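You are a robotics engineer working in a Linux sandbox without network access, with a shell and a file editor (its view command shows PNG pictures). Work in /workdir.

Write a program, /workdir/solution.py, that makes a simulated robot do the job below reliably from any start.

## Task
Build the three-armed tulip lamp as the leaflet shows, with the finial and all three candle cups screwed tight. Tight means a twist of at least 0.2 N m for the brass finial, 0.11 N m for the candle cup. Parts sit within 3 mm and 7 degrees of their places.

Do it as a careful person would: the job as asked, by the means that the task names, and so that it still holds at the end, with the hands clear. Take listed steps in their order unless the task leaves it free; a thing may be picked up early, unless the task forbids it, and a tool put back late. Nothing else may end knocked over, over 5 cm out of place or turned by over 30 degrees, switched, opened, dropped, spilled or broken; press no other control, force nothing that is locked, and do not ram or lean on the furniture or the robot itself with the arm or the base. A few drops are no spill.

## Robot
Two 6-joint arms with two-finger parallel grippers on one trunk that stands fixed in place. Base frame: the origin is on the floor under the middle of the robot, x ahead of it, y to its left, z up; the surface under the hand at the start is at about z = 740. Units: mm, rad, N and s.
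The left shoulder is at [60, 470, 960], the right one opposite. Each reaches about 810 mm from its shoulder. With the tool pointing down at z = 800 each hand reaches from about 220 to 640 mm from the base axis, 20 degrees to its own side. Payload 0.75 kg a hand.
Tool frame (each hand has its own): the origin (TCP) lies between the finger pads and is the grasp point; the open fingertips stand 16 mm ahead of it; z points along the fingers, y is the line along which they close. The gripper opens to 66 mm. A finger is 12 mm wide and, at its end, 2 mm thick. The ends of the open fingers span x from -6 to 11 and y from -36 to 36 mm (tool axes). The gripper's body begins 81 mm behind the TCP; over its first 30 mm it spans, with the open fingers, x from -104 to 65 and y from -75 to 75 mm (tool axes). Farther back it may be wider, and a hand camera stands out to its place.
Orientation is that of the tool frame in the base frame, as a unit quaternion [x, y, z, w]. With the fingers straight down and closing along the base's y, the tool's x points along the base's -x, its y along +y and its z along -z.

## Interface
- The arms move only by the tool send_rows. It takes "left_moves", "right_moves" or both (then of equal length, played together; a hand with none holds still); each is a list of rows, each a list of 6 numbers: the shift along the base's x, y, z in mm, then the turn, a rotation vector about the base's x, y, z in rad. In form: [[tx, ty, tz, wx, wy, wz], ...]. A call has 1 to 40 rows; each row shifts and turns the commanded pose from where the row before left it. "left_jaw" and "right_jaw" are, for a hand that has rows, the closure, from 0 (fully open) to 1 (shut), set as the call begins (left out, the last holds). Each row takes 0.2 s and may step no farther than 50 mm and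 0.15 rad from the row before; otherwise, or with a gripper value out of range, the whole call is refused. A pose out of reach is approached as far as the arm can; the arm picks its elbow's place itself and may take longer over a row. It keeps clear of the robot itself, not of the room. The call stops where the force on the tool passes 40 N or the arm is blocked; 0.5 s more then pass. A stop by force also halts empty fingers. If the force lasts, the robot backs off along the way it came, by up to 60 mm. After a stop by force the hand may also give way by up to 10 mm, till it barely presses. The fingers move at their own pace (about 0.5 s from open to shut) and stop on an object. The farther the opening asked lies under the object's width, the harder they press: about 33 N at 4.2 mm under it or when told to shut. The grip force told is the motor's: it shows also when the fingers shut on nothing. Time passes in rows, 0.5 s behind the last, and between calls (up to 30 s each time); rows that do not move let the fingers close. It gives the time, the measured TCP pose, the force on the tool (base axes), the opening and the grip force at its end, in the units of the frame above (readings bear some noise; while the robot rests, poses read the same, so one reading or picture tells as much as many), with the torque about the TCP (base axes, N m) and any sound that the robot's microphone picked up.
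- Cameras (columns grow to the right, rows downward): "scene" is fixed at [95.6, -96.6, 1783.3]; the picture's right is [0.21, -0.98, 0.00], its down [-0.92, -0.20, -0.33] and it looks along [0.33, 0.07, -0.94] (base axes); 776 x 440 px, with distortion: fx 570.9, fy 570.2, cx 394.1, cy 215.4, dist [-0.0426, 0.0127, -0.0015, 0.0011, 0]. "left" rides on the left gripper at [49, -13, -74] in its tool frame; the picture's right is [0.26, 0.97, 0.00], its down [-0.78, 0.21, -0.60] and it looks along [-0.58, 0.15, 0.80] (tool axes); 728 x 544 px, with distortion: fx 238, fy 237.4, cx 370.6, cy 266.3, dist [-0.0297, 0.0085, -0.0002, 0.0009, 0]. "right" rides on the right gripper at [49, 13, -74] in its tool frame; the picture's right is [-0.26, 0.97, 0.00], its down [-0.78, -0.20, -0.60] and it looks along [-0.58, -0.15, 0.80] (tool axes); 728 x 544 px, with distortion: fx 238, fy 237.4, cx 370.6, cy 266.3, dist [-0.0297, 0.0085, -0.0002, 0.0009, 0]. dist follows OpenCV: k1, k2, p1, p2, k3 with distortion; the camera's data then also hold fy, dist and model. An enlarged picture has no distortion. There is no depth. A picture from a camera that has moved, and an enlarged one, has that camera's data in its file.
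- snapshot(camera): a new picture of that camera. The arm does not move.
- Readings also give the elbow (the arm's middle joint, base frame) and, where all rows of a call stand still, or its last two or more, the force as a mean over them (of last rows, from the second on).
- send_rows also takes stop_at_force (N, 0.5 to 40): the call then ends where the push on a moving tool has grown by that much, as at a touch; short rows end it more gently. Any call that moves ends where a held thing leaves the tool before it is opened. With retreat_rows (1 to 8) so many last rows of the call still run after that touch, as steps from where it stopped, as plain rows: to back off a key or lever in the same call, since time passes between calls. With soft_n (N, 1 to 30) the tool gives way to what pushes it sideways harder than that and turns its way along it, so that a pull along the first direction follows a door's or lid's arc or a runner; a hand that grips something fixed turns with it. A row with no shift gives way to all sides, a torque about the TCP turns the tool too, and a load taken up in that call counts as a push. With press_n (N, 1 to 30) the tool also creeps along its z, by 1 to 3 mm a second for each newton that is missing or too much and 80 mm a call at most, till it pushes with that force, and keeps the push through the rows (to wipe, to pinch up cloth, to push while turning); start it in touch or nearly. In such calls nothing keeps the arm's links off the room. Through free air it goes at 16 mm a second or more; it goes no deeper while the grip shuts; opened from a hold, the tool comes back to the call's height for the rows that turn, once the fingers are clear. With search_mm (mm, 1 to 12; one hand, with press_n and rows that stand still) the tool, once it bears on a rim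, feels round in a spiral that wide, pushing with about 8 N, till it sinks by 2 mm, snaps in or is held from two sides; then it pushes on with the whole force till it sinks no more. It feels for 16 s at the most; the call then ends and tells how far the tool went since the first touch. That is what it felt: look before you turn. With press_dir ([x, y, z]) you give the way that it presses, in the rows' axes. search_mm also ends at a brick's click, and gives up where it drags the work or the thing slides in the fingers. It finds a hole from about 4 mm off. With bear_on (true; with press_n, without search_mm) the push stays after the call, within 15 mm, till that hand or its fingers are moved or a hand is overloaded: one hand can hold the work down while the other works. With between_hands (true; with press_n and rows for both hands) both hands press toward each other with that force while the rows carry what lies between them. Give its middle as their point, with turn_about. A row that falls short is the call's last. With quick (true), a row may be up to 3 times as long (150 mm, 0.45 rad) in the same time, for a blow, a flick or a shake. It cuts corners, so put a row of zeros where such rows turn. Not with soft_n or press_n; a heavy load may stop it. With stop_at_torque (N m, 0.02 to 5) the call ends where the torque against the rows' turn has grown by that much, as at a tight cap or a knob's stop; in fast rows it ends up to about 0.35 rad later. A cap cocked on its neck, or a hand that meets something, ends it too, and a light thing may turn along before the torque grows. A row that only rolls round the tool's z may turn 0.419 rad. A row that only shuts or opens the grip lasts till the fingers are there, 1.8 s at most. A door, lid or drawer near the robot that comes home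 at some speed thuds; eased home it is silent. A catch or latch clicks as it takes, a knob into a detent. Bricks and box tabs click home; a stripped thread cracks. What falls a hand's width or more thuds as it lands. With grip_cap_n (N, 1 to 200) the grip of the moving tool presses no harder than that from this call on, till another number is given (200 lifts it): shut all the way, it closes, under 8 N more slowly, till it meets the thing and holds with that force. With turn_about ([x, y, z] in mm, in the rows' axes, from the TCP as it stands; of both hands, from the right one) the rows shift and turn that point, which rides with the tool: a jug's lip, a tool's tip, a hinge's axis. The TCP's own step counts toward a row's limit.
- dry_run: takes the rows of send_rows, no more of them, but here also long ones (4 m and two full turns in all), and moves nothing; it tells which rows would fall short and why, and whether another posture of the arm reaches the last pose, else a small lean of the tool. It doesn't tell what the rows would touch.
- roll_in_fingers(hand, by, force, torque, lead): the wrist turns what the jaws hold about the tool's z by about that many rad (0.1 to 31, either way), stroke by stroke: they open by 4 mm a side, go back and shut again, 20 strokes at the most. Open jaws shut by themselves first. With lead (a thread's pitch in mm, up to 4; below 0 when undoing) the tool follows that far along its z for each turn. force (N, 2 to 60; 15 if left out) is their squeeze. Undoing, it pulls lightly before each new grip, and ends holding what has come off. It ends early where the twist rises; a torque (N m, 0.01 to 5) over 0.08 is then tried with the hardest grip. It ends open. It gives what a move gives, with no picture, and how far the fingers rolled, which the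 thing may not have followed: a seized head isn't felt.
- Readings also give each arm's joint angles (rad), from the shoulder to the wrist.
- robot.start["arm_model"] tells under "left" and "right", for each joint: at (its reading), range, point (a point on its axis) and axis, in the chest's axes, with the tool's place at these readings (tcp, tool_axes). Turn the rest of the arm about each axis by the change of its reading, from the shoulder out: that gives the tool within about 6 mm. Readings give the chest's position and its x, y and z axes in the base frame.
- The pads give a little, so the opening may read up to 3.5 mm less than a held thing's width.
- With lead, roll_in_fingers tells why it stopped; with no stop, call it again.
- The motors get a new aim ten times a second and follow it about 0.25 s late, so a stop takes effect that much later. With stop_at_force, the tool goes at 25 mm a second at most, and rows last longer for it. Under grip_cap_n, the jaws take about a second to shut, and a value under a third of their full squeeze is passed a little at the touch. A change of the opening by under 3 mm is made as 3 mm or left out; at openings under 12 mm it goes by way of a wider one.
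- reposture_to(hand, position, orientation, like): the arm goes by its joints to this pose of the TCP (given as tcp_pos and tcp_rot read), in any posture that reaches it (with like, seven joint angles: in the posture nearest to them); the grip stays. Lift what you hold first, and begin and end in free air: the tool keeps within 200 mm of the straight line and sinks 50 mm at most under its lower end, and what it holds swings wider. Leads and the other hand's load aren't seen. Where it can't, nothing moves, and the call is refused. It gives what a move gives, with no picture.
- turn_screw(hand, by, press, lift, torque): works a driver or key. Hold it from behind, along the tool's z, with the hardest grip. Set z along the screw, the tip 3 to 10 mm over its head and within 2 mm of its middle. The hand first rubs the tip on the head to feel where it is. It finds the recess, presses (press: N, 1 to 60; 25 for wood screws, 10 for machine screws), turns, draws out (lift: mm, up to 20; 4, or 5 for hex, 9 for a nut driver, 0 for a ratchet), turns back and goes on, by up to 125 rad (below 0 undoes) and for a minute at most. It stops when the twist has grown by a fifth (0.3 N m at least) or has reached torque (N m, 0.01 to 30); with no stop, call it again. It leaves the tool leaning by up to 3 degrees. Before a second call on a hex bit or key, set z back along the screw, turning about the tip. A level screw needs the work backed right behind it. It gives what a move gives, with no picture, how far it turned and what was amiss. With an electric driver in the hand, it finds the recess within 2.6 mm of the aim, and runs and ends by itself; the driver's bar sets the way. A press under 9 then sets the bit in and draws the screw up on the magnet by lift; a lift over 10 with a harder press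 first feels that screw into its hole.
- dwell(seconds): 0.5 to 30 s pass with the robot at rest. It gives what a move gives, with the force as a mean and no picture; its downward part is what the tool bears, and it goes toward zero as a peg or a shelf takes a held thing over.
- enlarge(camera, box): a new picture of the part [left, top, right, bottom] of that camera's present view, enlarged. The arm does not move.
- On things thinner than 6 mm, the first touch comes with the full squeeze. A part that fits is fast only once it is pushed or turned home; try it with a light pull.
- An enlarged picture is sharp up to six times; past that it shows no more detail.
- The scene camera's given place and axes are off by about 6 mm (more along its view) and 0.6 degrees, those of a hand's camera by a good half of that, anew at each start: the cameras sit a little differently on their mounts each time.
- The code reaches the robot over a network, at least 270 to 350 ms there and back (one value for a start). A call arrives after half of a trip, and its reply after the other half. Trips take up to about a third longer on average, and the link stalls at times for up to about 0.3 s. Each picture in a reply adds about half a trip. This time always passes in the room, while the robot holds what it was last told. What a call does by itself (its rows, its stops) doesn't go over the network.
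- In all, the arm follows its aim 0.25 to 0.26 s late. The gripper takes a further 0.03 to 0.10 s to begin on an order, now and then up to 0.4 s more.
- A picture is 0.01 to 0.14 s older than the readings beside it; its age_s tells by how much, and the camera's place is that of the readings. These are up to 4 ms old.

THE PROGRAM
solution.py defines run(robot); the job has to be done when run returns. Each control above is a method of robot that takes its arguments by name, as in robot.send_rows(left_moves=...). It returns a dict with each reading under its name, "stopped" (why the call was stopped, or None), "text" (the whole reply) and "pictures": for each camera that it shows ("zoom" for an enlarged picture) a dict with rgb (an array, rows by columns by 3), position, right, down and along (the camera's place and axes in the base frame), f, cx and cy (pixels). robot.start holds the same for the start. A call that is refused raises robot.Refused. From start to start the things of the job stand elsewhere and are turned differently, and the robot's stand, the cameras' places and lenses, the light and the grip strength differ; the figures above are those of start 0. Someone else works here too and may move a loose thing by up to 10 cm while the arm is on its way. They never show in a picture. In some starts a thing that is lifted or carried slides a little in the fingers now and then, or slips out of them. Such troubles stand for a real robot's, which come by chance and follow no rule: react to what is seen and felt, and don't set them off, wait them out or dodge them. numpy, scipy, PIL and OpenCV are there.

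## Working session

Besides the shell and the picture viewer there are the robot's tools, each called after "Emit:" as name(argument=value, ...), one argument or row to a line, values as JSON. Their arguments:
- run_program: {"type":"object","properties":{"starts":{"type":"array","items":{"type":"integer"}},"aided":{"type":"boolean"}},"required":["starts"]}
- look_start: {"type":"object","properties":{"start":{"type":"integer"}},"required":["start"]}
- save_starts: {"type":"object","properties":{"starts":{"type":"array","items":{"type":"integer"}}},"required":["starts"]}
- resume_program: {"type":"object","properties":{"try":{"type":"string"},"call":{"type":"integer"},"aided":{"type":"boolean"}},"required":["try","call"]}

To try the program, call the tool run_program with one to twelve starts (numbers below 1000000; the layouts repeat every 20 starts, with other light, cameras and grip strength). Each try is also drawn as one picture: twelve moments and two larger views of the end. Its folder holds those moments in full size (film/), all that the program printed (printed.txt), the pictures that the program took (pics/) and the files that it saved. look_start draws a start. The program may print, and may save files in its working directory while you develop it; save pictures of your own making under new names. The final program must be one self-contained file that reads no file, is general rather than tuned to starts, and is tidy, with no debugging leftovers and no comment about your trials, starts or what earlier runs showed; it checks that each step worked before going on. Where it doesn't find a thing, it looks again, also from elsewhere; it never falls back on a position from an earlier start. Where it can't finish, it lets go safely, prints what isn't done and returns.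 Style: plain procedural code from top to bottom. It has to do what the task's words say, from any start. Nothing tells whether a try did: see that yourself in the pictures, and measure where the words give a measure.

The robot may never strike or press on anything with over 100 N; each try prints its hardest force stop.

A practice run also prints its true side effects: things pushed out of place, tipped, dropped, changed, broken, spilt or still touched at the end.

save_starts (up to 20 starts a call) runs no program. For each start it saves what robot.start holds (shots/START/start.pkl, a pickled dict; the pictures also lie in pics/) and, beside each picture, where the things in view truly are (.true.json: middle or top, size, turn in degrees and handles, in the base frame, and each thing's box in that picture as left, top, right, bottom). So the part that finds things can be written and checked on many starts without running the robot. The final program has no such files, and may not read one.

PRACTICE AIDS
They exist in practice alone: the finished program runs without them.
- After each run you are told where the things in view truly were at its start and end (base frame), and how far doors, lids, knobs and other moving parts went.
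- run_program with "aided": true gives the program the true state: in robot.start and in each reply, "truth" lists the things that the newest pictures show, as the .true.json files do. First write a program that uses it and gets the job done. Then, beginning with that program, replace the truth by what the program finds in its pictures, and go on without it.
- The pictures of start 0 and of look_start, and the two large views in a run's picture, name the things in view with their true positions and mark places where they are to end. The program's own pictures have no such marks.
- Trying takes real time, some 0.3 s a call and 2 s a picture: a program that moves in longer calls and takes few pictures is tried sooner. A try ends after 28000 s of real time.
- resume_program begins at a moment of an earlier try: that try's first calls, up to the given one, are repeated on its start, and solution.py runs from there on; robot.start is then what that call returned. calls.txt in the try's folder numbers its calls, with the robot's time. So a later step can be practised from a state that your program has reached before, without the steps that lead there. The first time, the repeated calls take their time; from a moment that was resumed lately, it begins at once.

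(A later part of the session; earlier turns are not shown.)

```bash
cd /workdir && cat src/e_arm.py src/f_see.py
```

```text
# ---------------------------------------------------------------- moving the arms
# Joint vectors q are readings. A hand's error model turns them into the true pose of its tool:
# six joint offsets, a shift of the whole arm, and a small remainder that changes with the posture.

JOINTS = [0, 1, 3, 4, 5, 6]
SCALE = np.array([1, 1, 1, 200, 200, 200.0])


class Trouble(Exception):
    """A step did not work."""


def new_hand(robot, side, slot):
    model, chest = robot.start['arm_model'][side], np.round(robot.start['chest position'])
    rest = pose(model['tcp'] + chest, Rotation.from_matrix(np.transpose(model['tool_axes'])).as_matrix())
    picture = robot.start['pictures'][side]
    gains = colour_balance(picture['rgb'])
    view = view_of(picture, gains)
    told_mount = inv(rest) @ view['told']
    hand = dict(robot=robot, side=side, slot=slot, rest=rest, at=np.array(model['at'])[JOINTS],
                points=np.array(model['point'])[JOINTS] + chest, axes=unit(np.array(model['axis'])[JOINTS]),
                limits=np.array(model['range'])[JOINTS], error=np.zeros(15), command=rest, way=np.zeros(6),
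                friction=np.ones(6), lag_doubt=np.tile(np.diag([0.003 ** 2, 0.2 ** 2]), (6, 1, 1)),
                gains=gains, lens={key: view[key] for key in ('f', 'centre', 'size')},
                told_mount=told_mount, mount=told_mount, held=None)
    take_reading(hand, robot.start)
    hand['seen_at'] = hand['q']
    return hand


def forward(hand, q):
    """The tool's pose at these joint angles, and its step for each joint."""
    R, p, axes, points = np.eye(3), np.zeros(3), [], []
    for axis, point, angle in zip(hand['axes'], hand['points'], q - hand['at']):
        axes.append(R @ axis)
        points.append(R @ point + p)
        R = R @ turn(axis * angle)
        p = points[-1] - R @ point
    T = pose(p, R) @ hand['rest']
    return T, np.vstack([np.cross(axes, T[:3, 3] - points).T, np.transpose(axes)])


def inverse(hand, T, q):
    """The joint angles near q that come closest to the pose T, and by how much they miss it."""
    for _ in range(25):
        at, J = forward(hand, q)
        miss, J = step_between(at, T) * SCALE, J * SCALE[:, None]
        if np.linalg.norm(miss) < 0.01:
            break
        step = np.linalg.solve(J.T @ J + (1 + 3 * np.linalg.norm(miss)) * np.eye(6), J.T @ miss)
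        q = q + step * min(1, 0.4 / abs(step).max())
    return q, np.linalg.norm(miss)


def tool_pose(hand, q=None):
    T = forward(hand, (hand['q'] if q is None else q) + hand['error'][:6])[0]
    return nudged(pose(hand['error'][6:9]) @ T, hand['error'][9:])


def joints_for(hand, T, near=None):
    """The readings at which the tool truly has the pose T; None if the arm can't go there with ease."""
    offsets, shift, rest = np.split(hand['error'], [6, 9])
    goal = pose(-shift) @ T @ inv(nudged(pose(), rest))
    wrist = carry(goal, (0, 0, -200)) - hand['points'][1]
    if np.linalg.norm(wrist) > 600:
        return None
    if near is None:
        bearing, sense = np.arctan2(wrist[1], wrist[0]), hand['axes'][0, 2]
        near = np.array([sense * bearing, 0.1, 1.3, 0, 1.5, sense * wrap(bearing - yaw_of(T) + np.pi)])
    q, miss = inverse(hand, goal, near + offsets)
    q = q - offsets
    inside = (q > hand['limits'][:, 0] + 0.04).all() and (q < hand['limits'][:, 1] - 0.04).all()
    return q if miss < 0.1 and inside and q[2] > 0.45 and q[4] > 0.25 else None


def take_reading(hand, reply):
    side = hand['side']
    read = pose(reply[side + '_tcp_pos'], Rotation.from_quat(reply[side + '_tcp_rot']).as_matrix())
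    angles = np.array(reply[side + '_joint angles'])[JOINTS]
    at, J = forward(hand, angles)
    weight = np.repeat([1 / 0.1, 1 / 0.0007], 3)
    A, b = np.vstack([J * weight[:, None], np.eye(6) / 0.0006]), np.r_[step_between(at, read) * weight, np.zeros(6)]
    hand['q'] = angles + np.linalg.lstsq(A, b, rcond=None)[0]
    hand['width'] = reply[side + '_grip_width']


def sag_and_band(hand, q):
    """A moving joint trails its command by the sag plus or minus the band of its friction."""
    T, J = forward(hand, q)
    arm = (lever(T[:3, 3], carry(T, (0, 0, -150))) @ J)[2, 1] / 500
    return np.array([0, 6.5 + 32 * arm, -6.5, 0, 0, 0]) / 1000, np.array([3, 5.7 + 16 * abs(arm), 6.7, 2.3, 3.3, 3]) / 1000


def lead(hand, q, way):
    sag, band = sag_and_band(hand, q)
    return sag + way * band * hand['friction']


def rows_to(hand, goal):
    """Rows that take the command to the goal; they are rounded as the robot rounds them."""
    step = step_between(hand['command'], goal)
    count = int(max(np.linalg.norm(step[:3]) / 48, np.linalg.norm(step[3:]) / 0.145)) + 1
    row = np.r_[(step[:3] / count).round(1), (step[3:] / count).round(4)]
    for _ in range(count):
        hand['command'] = moved(hand['command'], row)
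    return [row.tolist()] * count


def forget_command(hand):
    """After a stop the command lies wherever the robot left it; it is found again while moving."""
    hand['command'], hand['way'] = forward(hand, hand['q'])[0], np.zeros(6)
    hand['lag_doubt'][:, 0, 0] += 0.02 ** 2


def send(hand, rows, **options):
    """Plays the rows; tells whether they ran to their end."""
    for k in range(0, len(rows), 40):
        reply = hand['robot'].send_rows(**{hand['side'] + '_moves': rows[k:k + 40]}, **options)
        take_reading(hand, reply)
        if reply['stopped']:
            forget_command(hand)
            return False
    return True


def learn_lag(hand, goal, travel):
    """Shares what each joint fell short by between a shift of its command and its friction."""
    band, shift = sag_and_band(hand, goal)[1], np.zeros(6)
    for j in np.flatnonzero(abs(hand['way']) == 1):
        doubt, h = hand['lag_doubt'][j], np.array([1, hand['way'][j] * band[j]])
        doubt += np.diag([0.0004 ** 2 + min(0.01 * travel, 0.004) ** 2, 0.01 ** 2])
        gain = doubt @ h / (h @ doubt @ h + 0.0005 ** 2)
        shift[j], more = gain * (goal[j] - hand['q'][j])
        hand['friction'][j] = np.clip(hand['friction'][j] + more, 0.3, 2.5)
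        doubt -= np.outer(gain, h @ doubt)
    hand['command'] = moved(hand['command'], -forward(hand, goal)[1] @ shift)


def follow(hand, path, free=True, rest=1):
    """Leads the joints along a path of joint vectors, one a row. In free air it learns their lag.
    Friction alone can stop a stretched arm for a moment, so it tries again from where it stands."""
    for _ in range(3):
        rows, before, start = [], hand['q'], hand['q']
        for q in path:
            hand['way'] = np.where(abs(q - before) > 2e-4, np.sign(q - before), hand['way'] if rows else 0)
            rows += rows_to(hand, forward(hand, q + lead(hand, q, hand['way']))[0])
            before = q
        if send(hand, rows + [[0.0] * 6] * rest):
            if free:
                learn_lag(hand, before, abs(before - start).max())
            return
        path = path[np.argmin(np.linalg.norm(np.array(path) - hand['q'], axis=1)):]
        path = [q for a, b in zip([hand['q']] + path, path) for q in ((a + b) / 2, b)]
    raise Trouble(f"the {hand['side']} hand is blocked")


def straight(hand, q, T, end, pace):
    """Joint vectors from q to end, which is the pose T, along which the tool goes straight by pace mm a row."""
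    A = tool_pose(hand, q)
    count = int(1.4 * max(np.linalg.norm(T[:3, 3] - A[:3, 3]) / pace, abs(end - q).max() / (0.005 * pace))) + 1
    path = []
    for t in np.arange(1, count) / count:
        t = t * t * (3 - 2 * t)
        guess = q + t * (end - q)
        at = pose(A[:3, 3] + t * (T[:3, 3] - A[:3, 3]), tool_pose(hand, guess)[:3, :3])
        exact = joints_for(hand, at, guess)
        path.append(guess if exact is None else exact)
    return path + [end]


def miss_of(hand, T, point=(0, 0, 0)):
    """How far a point that rides with the tool is from where it would be at the pose T."""
    return carry(T, point) - carry(tool_pose(hand), point)


def move(hand, T, pace=20.0, free=True):
    """Moves the tool straight to the true pose T nearby; slow moves wait for the arm to come to rest."""
    end = joints_for(hand, T, hand['q'])
    if end is None:
        raise Trouble(f"the {hand['side']} hand can't reach {T[:3, 3].round()}")
    follow(hand, straight(hand, hand['q'], T, end, pace), free, 4 if pace < 6 else 1)


def close_in(hand, T, within, point=(0, 0, 0)):
    """Comes down toward the pose T until a point of the tool is that near to the line over its place.
    Every correction also goes down a little, since the shoulder is imprecise where it reverses."""
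    for attempt in range(3):
        if attempt:
            move(hand, raised(T, 14), 8)
        move(hand, raised(T, 6), 5)
        for _ in range(7):
            miss = miss_of(hand, T, point)
            if np.linalg.norm(miss[:2]) < within * (1 + 0.5 * attempt):
                return
            if miss[2] > -1:
                break
            move(hand, raised(T, -miss[2] - 1.2), 5)


def set_jaw(hand, width, squeeze=200):
    send(hand, [[0.0] * 6], grip_cap_n=squeeze, **{hand['side'] + '_jaw': float(np.clip(1 - width / 66, 0, 1))})


# ---------------------------------------------------------------- keeping track of the things
# One Kalman filter holds the errors of both arms and the poses of all things, so that every
# picture places what it shows and calibrates the arm that took it. A thing is 'loose' on the
# table, 'built' into the lamp, or 'held'; the pose of a held thing is given in the tool's frame.

ARM_SPREAD = np.array([0.012, 0.015, 0.015, 0.05, 0.06, 0.07, 15, 15, 15, 0.8, 0.8, 0.8, 0.003, 0.003, 0.003])
PLATFORM = ((-200, -620, 700), (170, 620, 826))
WORK_AREA = np.array([(180, -760), (760, 520)])


def new_world(robot):
    hands = {side: new_hand(robot, side, slice(15 * i, 15 * i + 15)) for i, side in enumerate(('left', 'right'))}
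    doubt = np.diag(np.tile(ARM_SPREAD, 2) ** 2)
    for hand in hands.values():
        G = np.zeros((3, 30))
        G[:, hand['slot']] = error_steps(hand)[:3]
        doubt -= doubt @ G.T @ np.linalg.solve(G @ doubt @ G.T + 6 ** 2 * np.eye(3), G @ doubt)
    return dict(hands=hands, doubt=doubt, things=[], emptied=[])


def error_steps(hand):
    """How each of the arm's errors moves its tool."""
    T, J = forward(hand, hand['q'] + hand['error'][:6])
    return np.hstack([J, np.eye(6)[:, :3], both(T)])


def camera_pose(hand, tool=None):
    return (tool_pose(hand) if tool is None else tool) @ hand['mount']


def things_of(world, state, kind=None):
    return [thing for thing in world['things'] if thing['state'] == state and kind in (None, thing['kind'])]


def standing(world):
    return [thing for thing in world['things'] if thing['state'] != 'held']


def cloud_of(thing):
    return carry(thing['pose'], PARTS[thing['kind']]['cloud'])


def middle_of(thing):
    return carry(thing['pose'], PARTS[thing['kind']]['middle'])


def enter(world, kind, state, T, spread, base=None):
    """Adds a thing that is known to within spread, either by itself or on a base that it moves with."""
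    doubt, n = world['doubt'], len(world['doubt'])
    G = np.zeros((6, n))
    if base is not None:
        G[:, base['slot']] = lever(base['pose'][:3, 3], T[:3, 3])
    world['doubt'] = np.block([[doubt, doubt @ G.T], [G @ doubt, G @ doubt @ G.T + np.diag(np.square(spread))]])
    thing = dict(kind=kind, state=state, pose=T, slot=slice(n, n + 6))
    world['things'].append(thing)
    return thing


def forget(world, thing):
    world['things'] = [other for other in world['things'] if other is not thing]
    gone = thing['slot']
    world['doubt'] = np.delete(np.delete(world['doubt'], gone, 0), gone, 1)
    for other in world['things']:
        if other['slot'].start > gone.start:
            other['slot'] = slice(other['slot'].start - 6, other['slot'].stop - 6)


def loosen(world, things, spread, about):
    """These things may have shifted and turned together about a point, by about spread."""
    G = np.zeros((len(world['doubt']), 6))
    for thing in things:
        G[thing['slot']] = lever(about, thing['pose'][:3, 3])
    world['doubt'] = world['doubt'] + G @ np.diag(np.square(spread)) @ G.T


def racks(world):
    """The corners of the racks' blocks, each with the pose that it stands in."""
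    stands = world['emptied'] + [thing for thing in things_of(world, 'loose') if thing['kind'] in RACKS]
    return [(P, thing['pose']) for thing in stands for P in RACKS[thing['kind']][1]]


def scenery(world, hand, tool=None, without=None):
    """Everything that may hide a thing from this hand's camera, in that camera's frame."""
    back, to_tool = inv(camera_pose(hand, tool)), inv(hand['mount'])
    items = finger_items(hand['width'], to_tool)
    items += [(hull(P), 'wood', back @ T) for P, T in racks(world) + [(corners(*PLATFORM), pose())]]
    placed = [(thing, back @ thing['pose']) for thing in standing(world)]
    if hand['held']:
        placed.append((hand['held'], to_tool @ hand['held']['pose']))
    return items + [(s, m, T) for thing, T in placed if thing is not without for s, m, _ in PARTS[thing['kind']]['items']]


def photograph(world, hand, points=None, margin=10.0):
    """A new view: the whole picture, or enlarged around these points of the room."""
    robot, side = hand['robot'], hand['side']
    if points is None:
        picture = robot.snapshot(camera=side)['pictures'][side]
    else:
        lens, C = hand['lens'], carry(inv(camera_pose(hand)), points)
        uv = np.clip(project(lens, C), 0, lens['size'])
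        scale = lens['f'] / max(np.median(C[:, 2]), 40)
        part_of = np.clip(((np.ptp(uv, axis=0) + 2 * margin * scale) / lens['size']).max(), max(0.2, scale / 7), 0.9)
        size = np.rint(part_of * lens['size'])
        corner = np.clip(np.rint((uv.min(0) + uv.max(0) - size) / 2), 0, lens['size'] - size)
        picture = robot.enlarge(camera=side, box=[int(v) for v in np.r_[corner, corner + size]])['pictures']['zoom']
    view = view_of(picture, hand['gains'])
    hand['q'] = inverse(hand, view['told'] @ inv(hand['told_mount']), hand['q'])[0]
    keep = np.exp(-np.linalg.norm((hand['q'] - hand['seen_at']) * (1, 1, 1, 0.5, 0.5, 0.3)))
    hand['seen_at'] = hand['q']
    rest = slice(hand['slot'].start + 9, hand['slot'].stop)
    hand['error'][9:] *= keep
    world['doubt'][rest] *= keep
    world['doubt'][:, rest] *= keep
    world['doubt'][rest, rest] += (1 - keep ** 2) * np.diag(ARM_SPREAD[9:] ** 2)
    return view


def find_mount(hand, views):
    """The camera's true place on the gripper, from where it sees the fingers."""
    told, doubt = inv(hand['told_mount']), np.diag(np.square([3, 3, 4.5, 0.007, 0.007, 0.007]))
    results = [refine(view, finger_items(hand['width']), told, (), told, doubt, (16, 12, 8, 6, 4, 2, 1.3, 1)) for view in views]
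    hand['mount'] = inv(max(results, key=lambda result: result['share'])['pose'])


def fit_noise(view, T, part):
    """What a fit of a part at the pose T is off by even in a perfect picture."""
    at = carry(T, part['middle'])
    along, distance = unit(at) @ T[:3, :3], np.linalg.norm(at)
    pixel = distance / view['f']
    blur = 0.06 + 0.3 * pixel
    noise = np.diag(np.square([blur] * 3 + [0.005 + 0.7 * blur / part['radius']] * 3))
    noise[:3, :3] += np.outer(along, along) * (distance * (0.002 + (0.02 + 0.9 * pixel) / part['radius'])) ** 2
    return lever(part['middle'], np.zeros(3)) @ noise @ lever(part['middle'], np.zeros(3)).T


def match(world, hand, view, thing):
    """Fits a thing near where it is expected in the view."""
    part, T = PARTS[thing['kind']], thing['pose']
    expected = inv(hand['mount'] if thing['state'] == 'held' else camera_pose(hand)) @ T
    G = np.zeros((6, len(world['doubt'])))
    G[:, thing['slot']] = np.eye(6)
    if thing['state'] != 'held':
        G[:, hand['slot']] = -lever(tool_pose(hand)[:3, 3], T[:3, 3]) @ error_steps(hand)
    G = both(T).T @ G
    doubt = G @ world['doubt'] @ G.T + fit_noise(view, expected, part)
    result = best_fit(view, part['items'], part['middle'], expected, doubt, scenery(world, hand, without=thing))
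    return dict(result, G=G, doubt=doubt)


def learn(world, result):
    hold = np.linalg.inv(result['doubt'])
    spread = world['doubt'] @ result['G'].T
    change = spread @ hold @ result['step']
    world['doubt'] -= spread @ (hold - hold @ np.linalg.solve(result['information'] + hold, hold)) @ spread.T
    world['doubt'] = (world['doubt'] + world['doubt'].T) / 2
    for hand in world['hands'].values():
        hand['error'] += change[hand['slot']]
    for thing in world['things']:
        thing['pose'] = moved(thing['pose'], change[thing['slot']])


def observe(world, hand, view, thing, least=0.4):
    """Looks for a thing where it is expected and learns from it; tells whether it is there."""
    result = match(world, hand, view, thing)
    found = result['count'] >= 30 and result['share'] >= least and result['surprise'] < 6
    if found:
        learn(world, result)
    return found


def observe_moved(world, hand, view, thing, along, spread, about, least=0.35):
    """Like observe, for a thing that has most likely stayed put but may have moved by spread, along with others."""
    before, still = world['doubt'], match(world, hand, view, thing)
    loosen(world, along, spread, about)
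    result = match(world, hand, view, thing)
    if result['share'] < still['share'] + 0.04 and still['surprise'] < 3.5:
        world['doubt'], result = before, still
    if result['count'] < 30 or result['share'] < least or result['surprise'] > 6:
        world['doubt'] = before
        return False
    learn(world, result)
    return True


def visible(world, hand, view, thing, tool=None):
    """The share of a thing's outline that is neither hidden nor outside the picture."""
    items, T = PARTS[thing['kind']]['items'], inv(camera_pose(hand, tool)) @ thing['pose']
    if carry(T, PARTS[thing['kind']]['middle'])[2] < 40:
        return 0.0
    seen = sum(len(X) for _, X, _, _ in drawn(view, items, T, scenery(world, hand, tool, thing)))
    return seen and seen / sum(len(X) for _, X, _, _ in drawn(dict(view, f=1.0, centre=view['size'] / 2), items, T))


def review(world, hand, view):
    """Checks the things nearby against a whole picture, and forgets loose ones that are gone."""
    eye = camera_pose(hand)[:3, 3]
    for thing in sorted(standing(world), key=lambda thing: np.linalg.norm(middle_of(thing) - eye)):
        if np.linalg.norm(middle_of(thing) - eye) < 380 and visible(world, hand, view, thing) > 0.7:
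            if not observe(world, hand, view, thing, 0.3) and thing['state'] == 'loose':
                forget(world, thing)


def missing(world, kind):
    return PARTS[kind]['count'] - sum(thing['kind'] == kind for thing in world['things'])


def standing_spread(kind):
    give = 0.02 if kind in RACKS else 0.002
    return 20, 20, 0.5 if kind in RACKS else 0.1, give, give, 0.2 if PARTS[kind]['period'] else 0.001


def guesses(world, hand, view, kind, way):
    """Poses of a part of this kind near where a line of sight points, each after its score."""
    part, camera, others = PARTS[kind], camera_pose(hand), scenery(world, hand)
    z = RACKS[kind][0] if kind in RACKS else TABLE
    way = camera[:3, :3] @ way
    distance = (z + part['middle'][2] - camera[2, 3]) / min(way[2], -0.01)
    at = camera[:3, 3] + distance * way
    if way[2] > -0.55 or distance > 420 or (at[:2] < WORK_AREA[0]).any() or (at[:2] > WORK_AREA[1]).any():
        return []
    out = []
    for yaw in np.arange(0, part['period'] or 0.1, deg(15)):
        T = inv(camera) @ upright(*at, yaw) @ pose(-part['middle'])
        for score, T in slide(view, part['items'], T, others, (12 + part['radius']) * view['f'] / distance):
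            middle = carry(camera @ T, part['middle']) - camera[:3, 3]
            middle = camera[:3, 3] + middle * (at[2] - camera[2, 3]) / middle[2]
            out.append((score, kind, upright(*middle, yaw) @ pose(-part['middle'])))
    return sorted(out, key=lambda guess: -guess[0])[:2]


def confirm(world, hand, view, candidates):
    """Tries candidates against an enlarged picture and takes the best for a new thing if it fits well."""
    plausible = []
    for _, kind, T in candidates:
        thing = enter(world, kind, 'loose', T, standing_spread(kind))
        result = match(world, hand, view, thing)
        if result['share'] > 0.3 and visible(world, hand, view, thing) > 0.6:
            if PARTS[kind]['period']:
                thing['pose'] = T @ upright(0, 0, 0, result['step'][5])
            plausible.append(thing)
        forget(world, thing)
    if not plausible:
        return
    close, best = photograph(world, hand, np.vstack([cloud_of(thing) for thing in plausible]), 20), (0.43, None)
    for guess in plausible:
        thing = enter(world, guess['kind'], 'loose', guess['pose'], standing_spread(guess['kind']))
        result = match(world, hand, close, thing)
        forget(world, thing)
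        if result['surprise'] < 5 and result['share'] > best[0] and vacant(world, guess['kind'], camera_pose(hand) @ result['pose']):
            best = result['share'], thing, result
    if best[1]:
        enter(world, best[1]['kind'], 'loose', best[1]['pose'], standing_spread(best[1]['kind']))
        learn(world, best[2])


def search(world, hand, view, kinds):
    """Looks in a whole picture for missing parts, wherever their colour shows and no known thing explains it."""
    for material in dict.fromkeys(PARTS[kind]['material'] for kind in kinds if missing(world, kind)):
        like = cv2.GaussianBlur(likeness(view, material), (0, 0), 4)
        seeds = np.argwhere((like == ndimage.maximum_filter(like, 25)) & (like > 0.4))
        mass = cv2.GaussianBlur(like, (0, 0), 15)
        used, tried = [], []
        for seed in seeds[np.argsort(-mass[tuple(seeds.T)])]:
            way = unit(ray(view, seed[::-1]))
            if any(np.linalg.norm(seed - other) < 14 for other in used):
                continue
            used.append(seed)
            if blocked(np.zeros((1, 3)), way[None], solids_of(scenery(world, hand)), 5, 600, 0)[0]:
                continue
            candidates = [guess for kind in kinds if PARTS[kind]['material'] == material and missing(world, kind)
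                          for guess in guesses(world, hand, view, kind, way) if guess[0] > 0.4 and vacant(world, *guess[1:])]
            candidates = [(score, kind, T) for score, kind, T in sorted(candidates, key=lambda guess: -guess[0])[:3]
                          if not any(kind == k and np.linalg.norm(difference(T, at) * SCALE / (1, 1, 1, 1, 1, 4)) < 8 for _, k, at in tried)]
            tried += candidates
            confirm(world, hand, view, candidates)


def vacant(world, kind, T):
    middle = carry(T, PARTS[kind]['middle'])
    return all(np.linalg.norm(cloud_of(thing) - middle, axis=1).min() > 14 and
               np.linalg.norm((middle_of(thing) - middle)[:2]) > 22 for thing in standing(world))
```

```bash
cd /workdir && cat src/g_plan.py; cat src/z_dev.py; cat src/x1.py
```

```text
# ---------------------------------------------------------------- planning moves

def box_cloud(lo, hi, gap):
    axes = [np.linspace(a, b, int((b - a) / gap) + 2) for a, b in zip(lo, hi)]
    return np.stack(np.meshgrid(*axes), -1).reshape(-1, 3)


def obstacles(world, without=()):
    """Points on everything that the hand must keep clear of: things, racks, the leaflet and the robot's platform."""
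    clouds = [cloud_of(thing) for thing in standing(world) if not any(thing is other for other in without)]
    clouds += [carry(T, box_cloud(P.min(0), P.max(0), 9)) for P, T in racks(world)]
    (_, y0, _), (x1, y1, z1) = PLATFORM
    clouds += [box_cloud((x1 - 90, y0, z1), (x1, y1, z1), 12), box_cloud((x1, y0, TABLE), (x1, y1, z1), 12)]
    candles = [thing['pose'][:3, 3] for thing in world['emptied'] + things_of(world, 'loose') if thing['kind'] == 'candle']
    if candles:
        x, y, _ = np.median(candles, 0)
        board = box_cloud((x + 65, y - 230, TABLE), (x + 65, y + 200, TABLE + 340), 14)
        clouds.append(board + np.outer(board[:, 2] - TABLE, (0.38, 0, 0)))
    return np.vstack(clouds)


def clearance(hulls, T, points):
    """The gap between the gripper at the pose T and the nearest of the points, up to 40 mm."""
    X, gap = carry(inv(T), points), 40.0
    X = X[np.linalg.norm(X, axis=1) < 260]
    for P, planes in hulls:
        near = X[((X > P.min(0) - gap) & (X < P.max(0) + gap)).all(1)]
        if len(near):
            gap = min(gap, (near @ planes[:, :3].T + planes[:, 3]).max(1).min())
    return gap


def lowest(hulls, T):
    return min(carry(T, P)[:, 2].min() for P, _ in hulls)


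def moving_hulls(hand):
    hulls = gripper_hulls(hand['width'])
    if hand['held']:
        P = cloud_of(hand['held'])
        hulls.append((P, ConvexHull(P).equations))
    return hulls


def awkwardness(hand, T, rise, hulls, points):
    """How unwelcome it is to bring the tool down by rise to the pose T; infinite if that can't be done."""
    gap = min(clearance(hulls, raised(T, h), points) for h in np.linspace(0, rise, 4))
    low = joints_for(hand, T) if gap > 1.5 and lowest(hulls, T) > TABLE + 1.5 else None
    high = None if low is None else joints_for(hand, raised(T, rise), low)
    if high is None:
        return np.inf
    stretch = max(0.95 - min(low[2], high[2]), 0)
    strain = max(abs(low[5]) - 2.5, 0) + max(low[4] - 2.0, 0) + max(0.7 - high[4], 0)
    return 40 / (gap + 2) + 20 * stretch ** 2 + 4 * strain + 0.5 * abs(low[3]) + 0.1 * abs(low[5])


def holding(kind, yaw, tilt):
    """The tool's pose in the frame of a part that it holds."""
    R = pointing_down(yaw, tilt)
    return pose(PARTS[kind]['grip'] - R @ PARTS[kind]['pad'], R)


def opening_for(kind):
    return min(66.0, PARTS[kind]['width'] + 20)


def release_for(kind):
    return min(66.0, PARTS[kind]['width'] + 11)


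def spins(kind):
    """The turns about its axis that leave a part as it was."""
    return np.arange(0, 2 * np.pi - 0.01, PARTS[kind]['period'] or deg(15))


def grips_for(world, hand, thing, goal=None, rise=0.0):
    """The ways to hold a thing in which it can be picked up and lowered by rise to the goal, best first."""
    kind, points, out = thing['kind'], obstacles(world, [thing]), []
    yaws = (0, np.pi) if kind == 'arm' else np.arange(0, 2 * np.pi - 0.01, deg(15))
    wide, narrow = gripper_hulls(opening_for(kind)), gripper_hulls(release_for(kind))
    for tilt in PARTS[kind]['tilts']:
        if out and 5 * abs(tilt) > min(cost for cost, _ in out):
            break
        grips = [holding(kind, yaw, tilt) for yaw in yaws]
        picks = [awkwardness(hand, thing['pose'] @ G, 60, wide, points) for G in grips]
        places = [0 if goal is None else awkwardness(hand, goal @ G, rise, narrow, points) for G in grips]
        for yaw, G, cost in zip(yaws, grips, picks):
            alike = [c for other, c in zip(yaws, places) if abs(wrap(other - yaw - spins(kind))).min() < 0.01]
            out.append((cost + min(alike) + 5 * abs(tilt) + (3 * yaw if kind == 'arm' else 0), G))
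    return [G for cost, G in sorted(out, key=lambda option: option[0]) if np.isfinite(cost)]


def best_spin(world, hand, goal, rise):
    """The turn about its axis in which the held part is best lowered to the goal."""
    kind, back = hand['held']['kind'], inv(hand['held']['pose'])
    points, hulls = obstacles(world), gripper_hulls(release_for(kind))
    costs = [awkwardness(hand, goal @ upright(0, 0, 0, spin) @ back, rise, hulls, points) for spin in spins(kind)]
    if not np.isfinite(min(costs)):
        raise Trouble(f'the {kind} is held so that it cannot be put in its place')
    return upright(0, 0, 0, spins(kind)[np.argmin(costs)])


def within_reach(hand, T, near):
    """The pose T and its joints, drawn toward the shoulder as far as needed to reach it."""
    outward = unit((T[:3, 3] - hand['points'][1]) * (1, 1, 0))
    for shift in (0, -15, 15, -30, 30, -50, 50, -80, -120):
        at = pose(shift * outward) @ T
        q = joints_for(hand, at, near)
        if q is not None:
            return at, q
    return None, None


def travel(world, hand, T):
    """Takes the tool to the pose T: up, across and down, as low as is clear of everything."""
    start, end = tool_pose(hand), joints_for(hand, T)
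    if end is None:
        raise Trouble(f"the {hand['side']} hand can't reach {T[:3, 3].round()}")
    points, hulls = obstacles(world), moving_hulls(hand)
    wanted = min(14, clearance(hulls, start, points) - 1, clearance(hulls, T, points) - 1)
    level = max(start[2, 3], T[2, 3])
    if np.linalg.norm(T[:3, 3] - start[:3, 3]) > 90:
        level = max(level, *(TABLE + 115 + at[2, 3] - lowest(hulls, at) for at in (start, T)))
    best, pace = (-np.inf, None), 18.0 if hand['held'] else 25.0
    for z in np.arange(level, max(level + 1, 1130), 18):
        up, over = within_reach(hand, raised(start, z - start[2, 3]), hand['q']), within_reach(hand, raised(T, z - T[2, 3]), end)
        if up[1] is None or over[1] is None:
            continue
        path = [hand['q']]
        for at, q in (up, over, (T, end)):
            if abs(q - path[-1]).max() > 0.003:
                path += straight(hand, path[-1], at, q, pace)
        gap = min(clearance(hulls, tool_pose(hand, q), points) for q in path + [(a + b) / 2 for a, b in zip(path, path[1:])])
        best = max(best, (gap, path[1:] or [end]), key=lambda option: option[0])
        if gap >= wanted:
            break
    if best[0] < min(wanted, 3):
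        raise Trouble(f"the {hand['side']} hand finds no clear way to {T[:3, 3].round()}")
    follow(hand, best[1])


def vantage(world, hand, T, targets):
    """A pose near T, and no lower, from which the camera sees the targets well."""
    points, hulls = obstacles(world), moving_hulls(hand)
    ahead, aside = unit(-T[:3, 0] * (1, 1, 0)), unit(T[:3, 1] * (1, 1, 0))
    options = []
    for rise in (0, 20, 45):
        for shift in (0 * ahead, 20 * ahead, 40 * ahead, 60 * ahead, 25 * aside, -25 * aside):
            at = pose(shift + rise * UP) @ T
            if clearance(hulls, at, points) > 5 and joints_for(hand, at) is not None:
                seen = np.mean([visible(world, hand, hand['lens'], thing, at) for thing in targets])
                options.append((seen - 0.004 * np.linalg.norm(shift) - 0.004 * rise, at))
    return max(options, key=lambda option: option[0])[1] if options else T


def park(world, hand):
    T = pose((310, 410 * np.sign(hand['points'][1, 1]), 1000), pointing_down(0))
    if np.linalg.norm(miss_of(hand, T)) > 30:
        travel(world, hand, T)


def take_turn(world, side):
    """Parks the other hand and gives this one."""
    for hand in world['hands'].values():
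        if hand['side'] != side:
            park(world, hand)
    return world['hands'][side]


# ================================================================ development only
import pickle as _pk, time as _tm, os as _os, traceback as _tb
_D = dict(n=0, t=0.0, shots=0, log=None, sheet=[])
def _p(*a):
    if _D['log'] is None: _D['log'] = open('dev.txt', 'w')
    print('[%d %.0fs]' % (_D['n'], _D['t']), *a, file=_D['log'], flush=True)
def _f(v, n=1): return '(' + ' '.join('%.*f' % (n, x) for x in np.ravel(v)) + ')'
def _s(v): return _f(v[:3], 2) + _f(np.array(v[3:]) * 1000, 0)
class _Log:
    def __init__(s, robot):
        s._r = robot; s.start = robot.start; s.Refused = robot.Refused; s.f = open('log.pkl', 'wb')
    def __getattr__(s, name):
        fn = getattr(s._r, name)
        def call(**kw):
            _D['n'] += 1
            r = fn(**kw); _D['t'] = r.get('t', _D['t'])
            if name in ('snapshot', 'enlarge'): _D['pics'] = _D.get('pics', 0) + 1
            _pk.dump((_D['n'], name, kw, {k: v for k, v in r.items() if k != 'pictures'}), s.f); s.f.flush()
            odd = [k for k in r if ' ' in k and 'joint' not in k and 'chest' not in k and 'mean force' not in k and 'stops so far' not in k]
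            if (odd and name != 'enlarge') or r.get('stopped'): _p('REPLY', name, r.get('stopped'), {k: r[k] for k in odd})
            return r
        return call
def _overlay(view, items, T, others, label):
    im = np.clip(view['image'][..., ::-1], 0, 255).astype(np.uint8)
    d = drawn(view, items, T, others)
    _D['shots'] += 1
    if not d: return
    uv = np.vstack([project(view, carry(T, X)) for _, X, _, _ in d])
    lo = np.maximum(uv.min(0) - 20, 0).astype(int); hi = np.minimum(uv.max(0) + 20, view['size']).astype(int)
    k = 400 / (hi - lo).max(); im = cv2.resize(im[lo[1]:hi[1], lo[0]:hi[0]], None, fx=k, fy=k, interpolation=cv2.INTER_CUBIC)
    for m, X, N, outer in d:
        uv = project(view, carry(T, X)); o, s = edges_across(view, m, uv, unit((N @ T[:3, :3].T)[:, :2]), outer, 3)
        for p, g in zip(uv, (s * np.exp(-0.5 * (o / 1.2) ** 2)).max(1)):
            cv2.circle(im, tuple(int(x) for x in np.rint(((p - lo + 0.5) * k - 0.5) * 16)), 15, (255, 0, 0) if g > 0.2 else (0, 0, 255), -1, cv2.LINE_AA, 4)
    out = np.zeros((400, 400, 3), np.uint8); im = im[::-1, ::-1][:400, :400]; out[:im.shape[0], :im.shape[1]] = im
    cv2.putText(out, label, (2, 13), 0, 0.45, (0, 255, 255), 1)
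    _os.makedirs('fits', exist_ok=True)
    cv2.imwrite('fits/%04d_%s.jpg' % (_D['shots'], '_'.join(label.split()[:2])), out)
_view_of = view_of
def view_of(picture, gains):
    return dict(_view_of(picture, gains), index=_D.get('pics', 0), gains=gains)
_scenery = scenery
def scenery(world, hand, tool=None, without=None):
    _D['scene'] = (dict(things=[t for t in world['things'] if t is not without], emptied=world['emptied']),
                   dict(hand, robot=None, held=None if hand['held'] is without else hand['held']))
    return _scenery(world, hand, tool, without)
_best_fit = best_fit
def best_fit(view, items, middle, expected, doubt, others):
    r = _best_fit(view, items, middle, expected, doubt, others)
    kind = next((k for k in PARTS if PARTS[k]['items'] is items), '?')
    import sys
    who = sys._getframe(1).f_code.co_name
    if who == 'match': who = sys._getframe(2).f_code.co_name
    if who.startswith('observe'): who = sys._getframe(3).f_code.co_name
    label = '%d %s %s z%.1f sh%.2f n%d su%.1f' % (_D['n'], kind, who, view['f'] / 238, r['share'], r['count'], r['surprise'])
    _p('   fit#%d' % (_D['shots'] + 1), label, _s(r['step']))
    _overlay(view, items, r['pose'], others, label)
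    if 'ff' not in _D: _D['ff'] = open('fits.pkl', 'wb')
    _pk.dump(dict(no=_D['shots'], label=label, kind=kind, who=who, index=view['index'], gains=view['gains'], expected=expected, doubt=doubt, scene=_D['scene'], result=r), _D['ff']); _D['ff'].flush()
    return r
_follow = follow
def follow(hand, path, free=True, rest=1):
    _follow(hand, path, free, rest)
    T = tool_pose(hand, path[-1])
    _p('  move', hand['side'][0], len(path), 'free' if free else 'touch', _f(T[:3, 3]), 'miss', _s(step_between(tool_pose(hand), T)), 'F', _f(hand.get('force', [0]), 0))
_take_reading = take_reading
def take_reading(hand, reply):
    _take_reading(hand, reply); hand['force'] = reply[hand['side'] + '_ft_force']
def report(world):
    for hand in world['hands'].values():
        _p(hand['side'], 'error', _f(hand['error'][:6] * 1000, 0), _f(hand['error'][6:9]), _s(hand['error'][9:]), 'friction', _f(hand['friction'], 2), 'mount', _s(difference(hand['told_mount'], hand['mount'])))
    for t in world['things']:
        _p(t['kind'], t['state'], _f(middle_of(t)), 'z %.1f yaw %.0f lean %.1f' % (t['pose'][2, 3], np.degrees(yaw_of(t['pose'])), np.degrees(lean_of(t['pose']))))
    print('missing', {k: missing(world, k) for k in PARTS if missing(world, k)}, 't', _D['t'], 'calls', _D['n'], 'cpu', round(_tm.process_time()))
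def _save(world, tag):
    w = dict(world, hands={s: dict(h, robot=None) for s, h in world['hands'].items()})
    _pk.dump(w, open('state_%04d_%s.pkl' % (_D['n'], tag), 'wb'))
def _resumed(world): build(world)
_run = run
def run(robot):
    try:
        if robot.start['t'] > 1:
            import base64
            _D['n'], world = _pk.loads(base64.b64decode(_RESUME)); r = _Log(robot)
            for h in world['hands'].values(): h['robot'] = r
            try: _resumed(world)
            finally: report(world)
        else:
            _run(_Log(robot))
    except Exception:
        _p(_tb.format_exc()); print(_tb.format_exc()[-700:])
def roll(hand, angle, step=0.4, rest=1):
    count = int(abs(angle) / step) + 1
    row = np.r_[0, 0, 0, (hand['command'][:3, 2] * angle / count).round(4)]
    for _ in range(count):
        hand['command'] = moved(hand['command'], row)
    r = hand['robot'].send_rows(**{hand['side'] + '_moves': [row.tolist()] * count + [[0.0] * 6] * rest})
    take_reading(hand, r)
    T = tool_pose(hand)
    tq = np.array(r[hand['side'] + '_wrist_torque']) @ T[:3, 2]
    lag = (inverse(hand, hand['command'], hand['q'])[0] - hand['q'])[5]
    _p('roll %.2f q6 %.3f lag %.4f tq %.3f' % (angle, hand['q'][5], lag, tq), _f(T[:3, 3]), 'lean %.0f' % (1000 * (np.pi - lean_of(T))), 'w', hand['width'], r[hand['side'] + '_grip_force'], r[hand['side'] + '_ft_force'], [k for k in r if 'sound' in k or 'heard' in k])
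    return tq
def _resumed(world):
    hand = world['hands']['right']; held = hand['held']; foot = things_of(world, 'built', 'foot')[0]
    now = tool_pose(hand) @ held['pose']
    seat = foot['pose'] @ pose((0, 0, 120)); seat = seat @ upright(0, 0, 0, yaw_of(inv(seat) @ now))
    T = seat @ inv(held['pose'])
    reached = -miss_of(hand, T)[2]
    for h in (7, 5, 3):
        move(hand, raised(T, h), 4, free=False)
    set_jaw(hand, 0, 10)
    total = 0
    for k in range(14):
        a = 2.75 - hand['q'][5]
        for piece in range(2):
            tq = roll(hand, a / 2); total += a / 2
            if tq < -0.13 or tq > 0.13: break
        else:
            if k % 3 == 0: photograph(world, hand, held_cloud(hand), 25)
            set_jaw(hand, 33, 10)
            roll(hand, -2.7 - hand['q'][5])
            R = tool_pose(hand)[:3, :3]; P = T[:3, :3] @ turn((0, 0, yaw_of(inv(T) @ tool_pose(hand))))
            move(hand, pose(carry(seat, (0, 0, 34 + max(7.5 - total / 5.03, 0))), P), 5)
            set_jaw(hand, 0, 10)
            continue
        break
    _p('total', total)
    photograph(world, hand, held_cloud(hand), 25)
    set_jaw(hand, 33, 10)
    roll(hand, -1.5 - hand['q'][5])
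    set_jaw(hand, 0, 200)
    for k in range(30):
        tq = roll(hand, 0.03 if k < 20 else 0.1, rest=2)
        if k % 10 == 9: photograph(world, hand, held_cloud(hand), 45)
    set_jaw(hand, 40, 10)
    move(hand, raised(tool_pose(hand), 60))
    photograph(world, hand)
```

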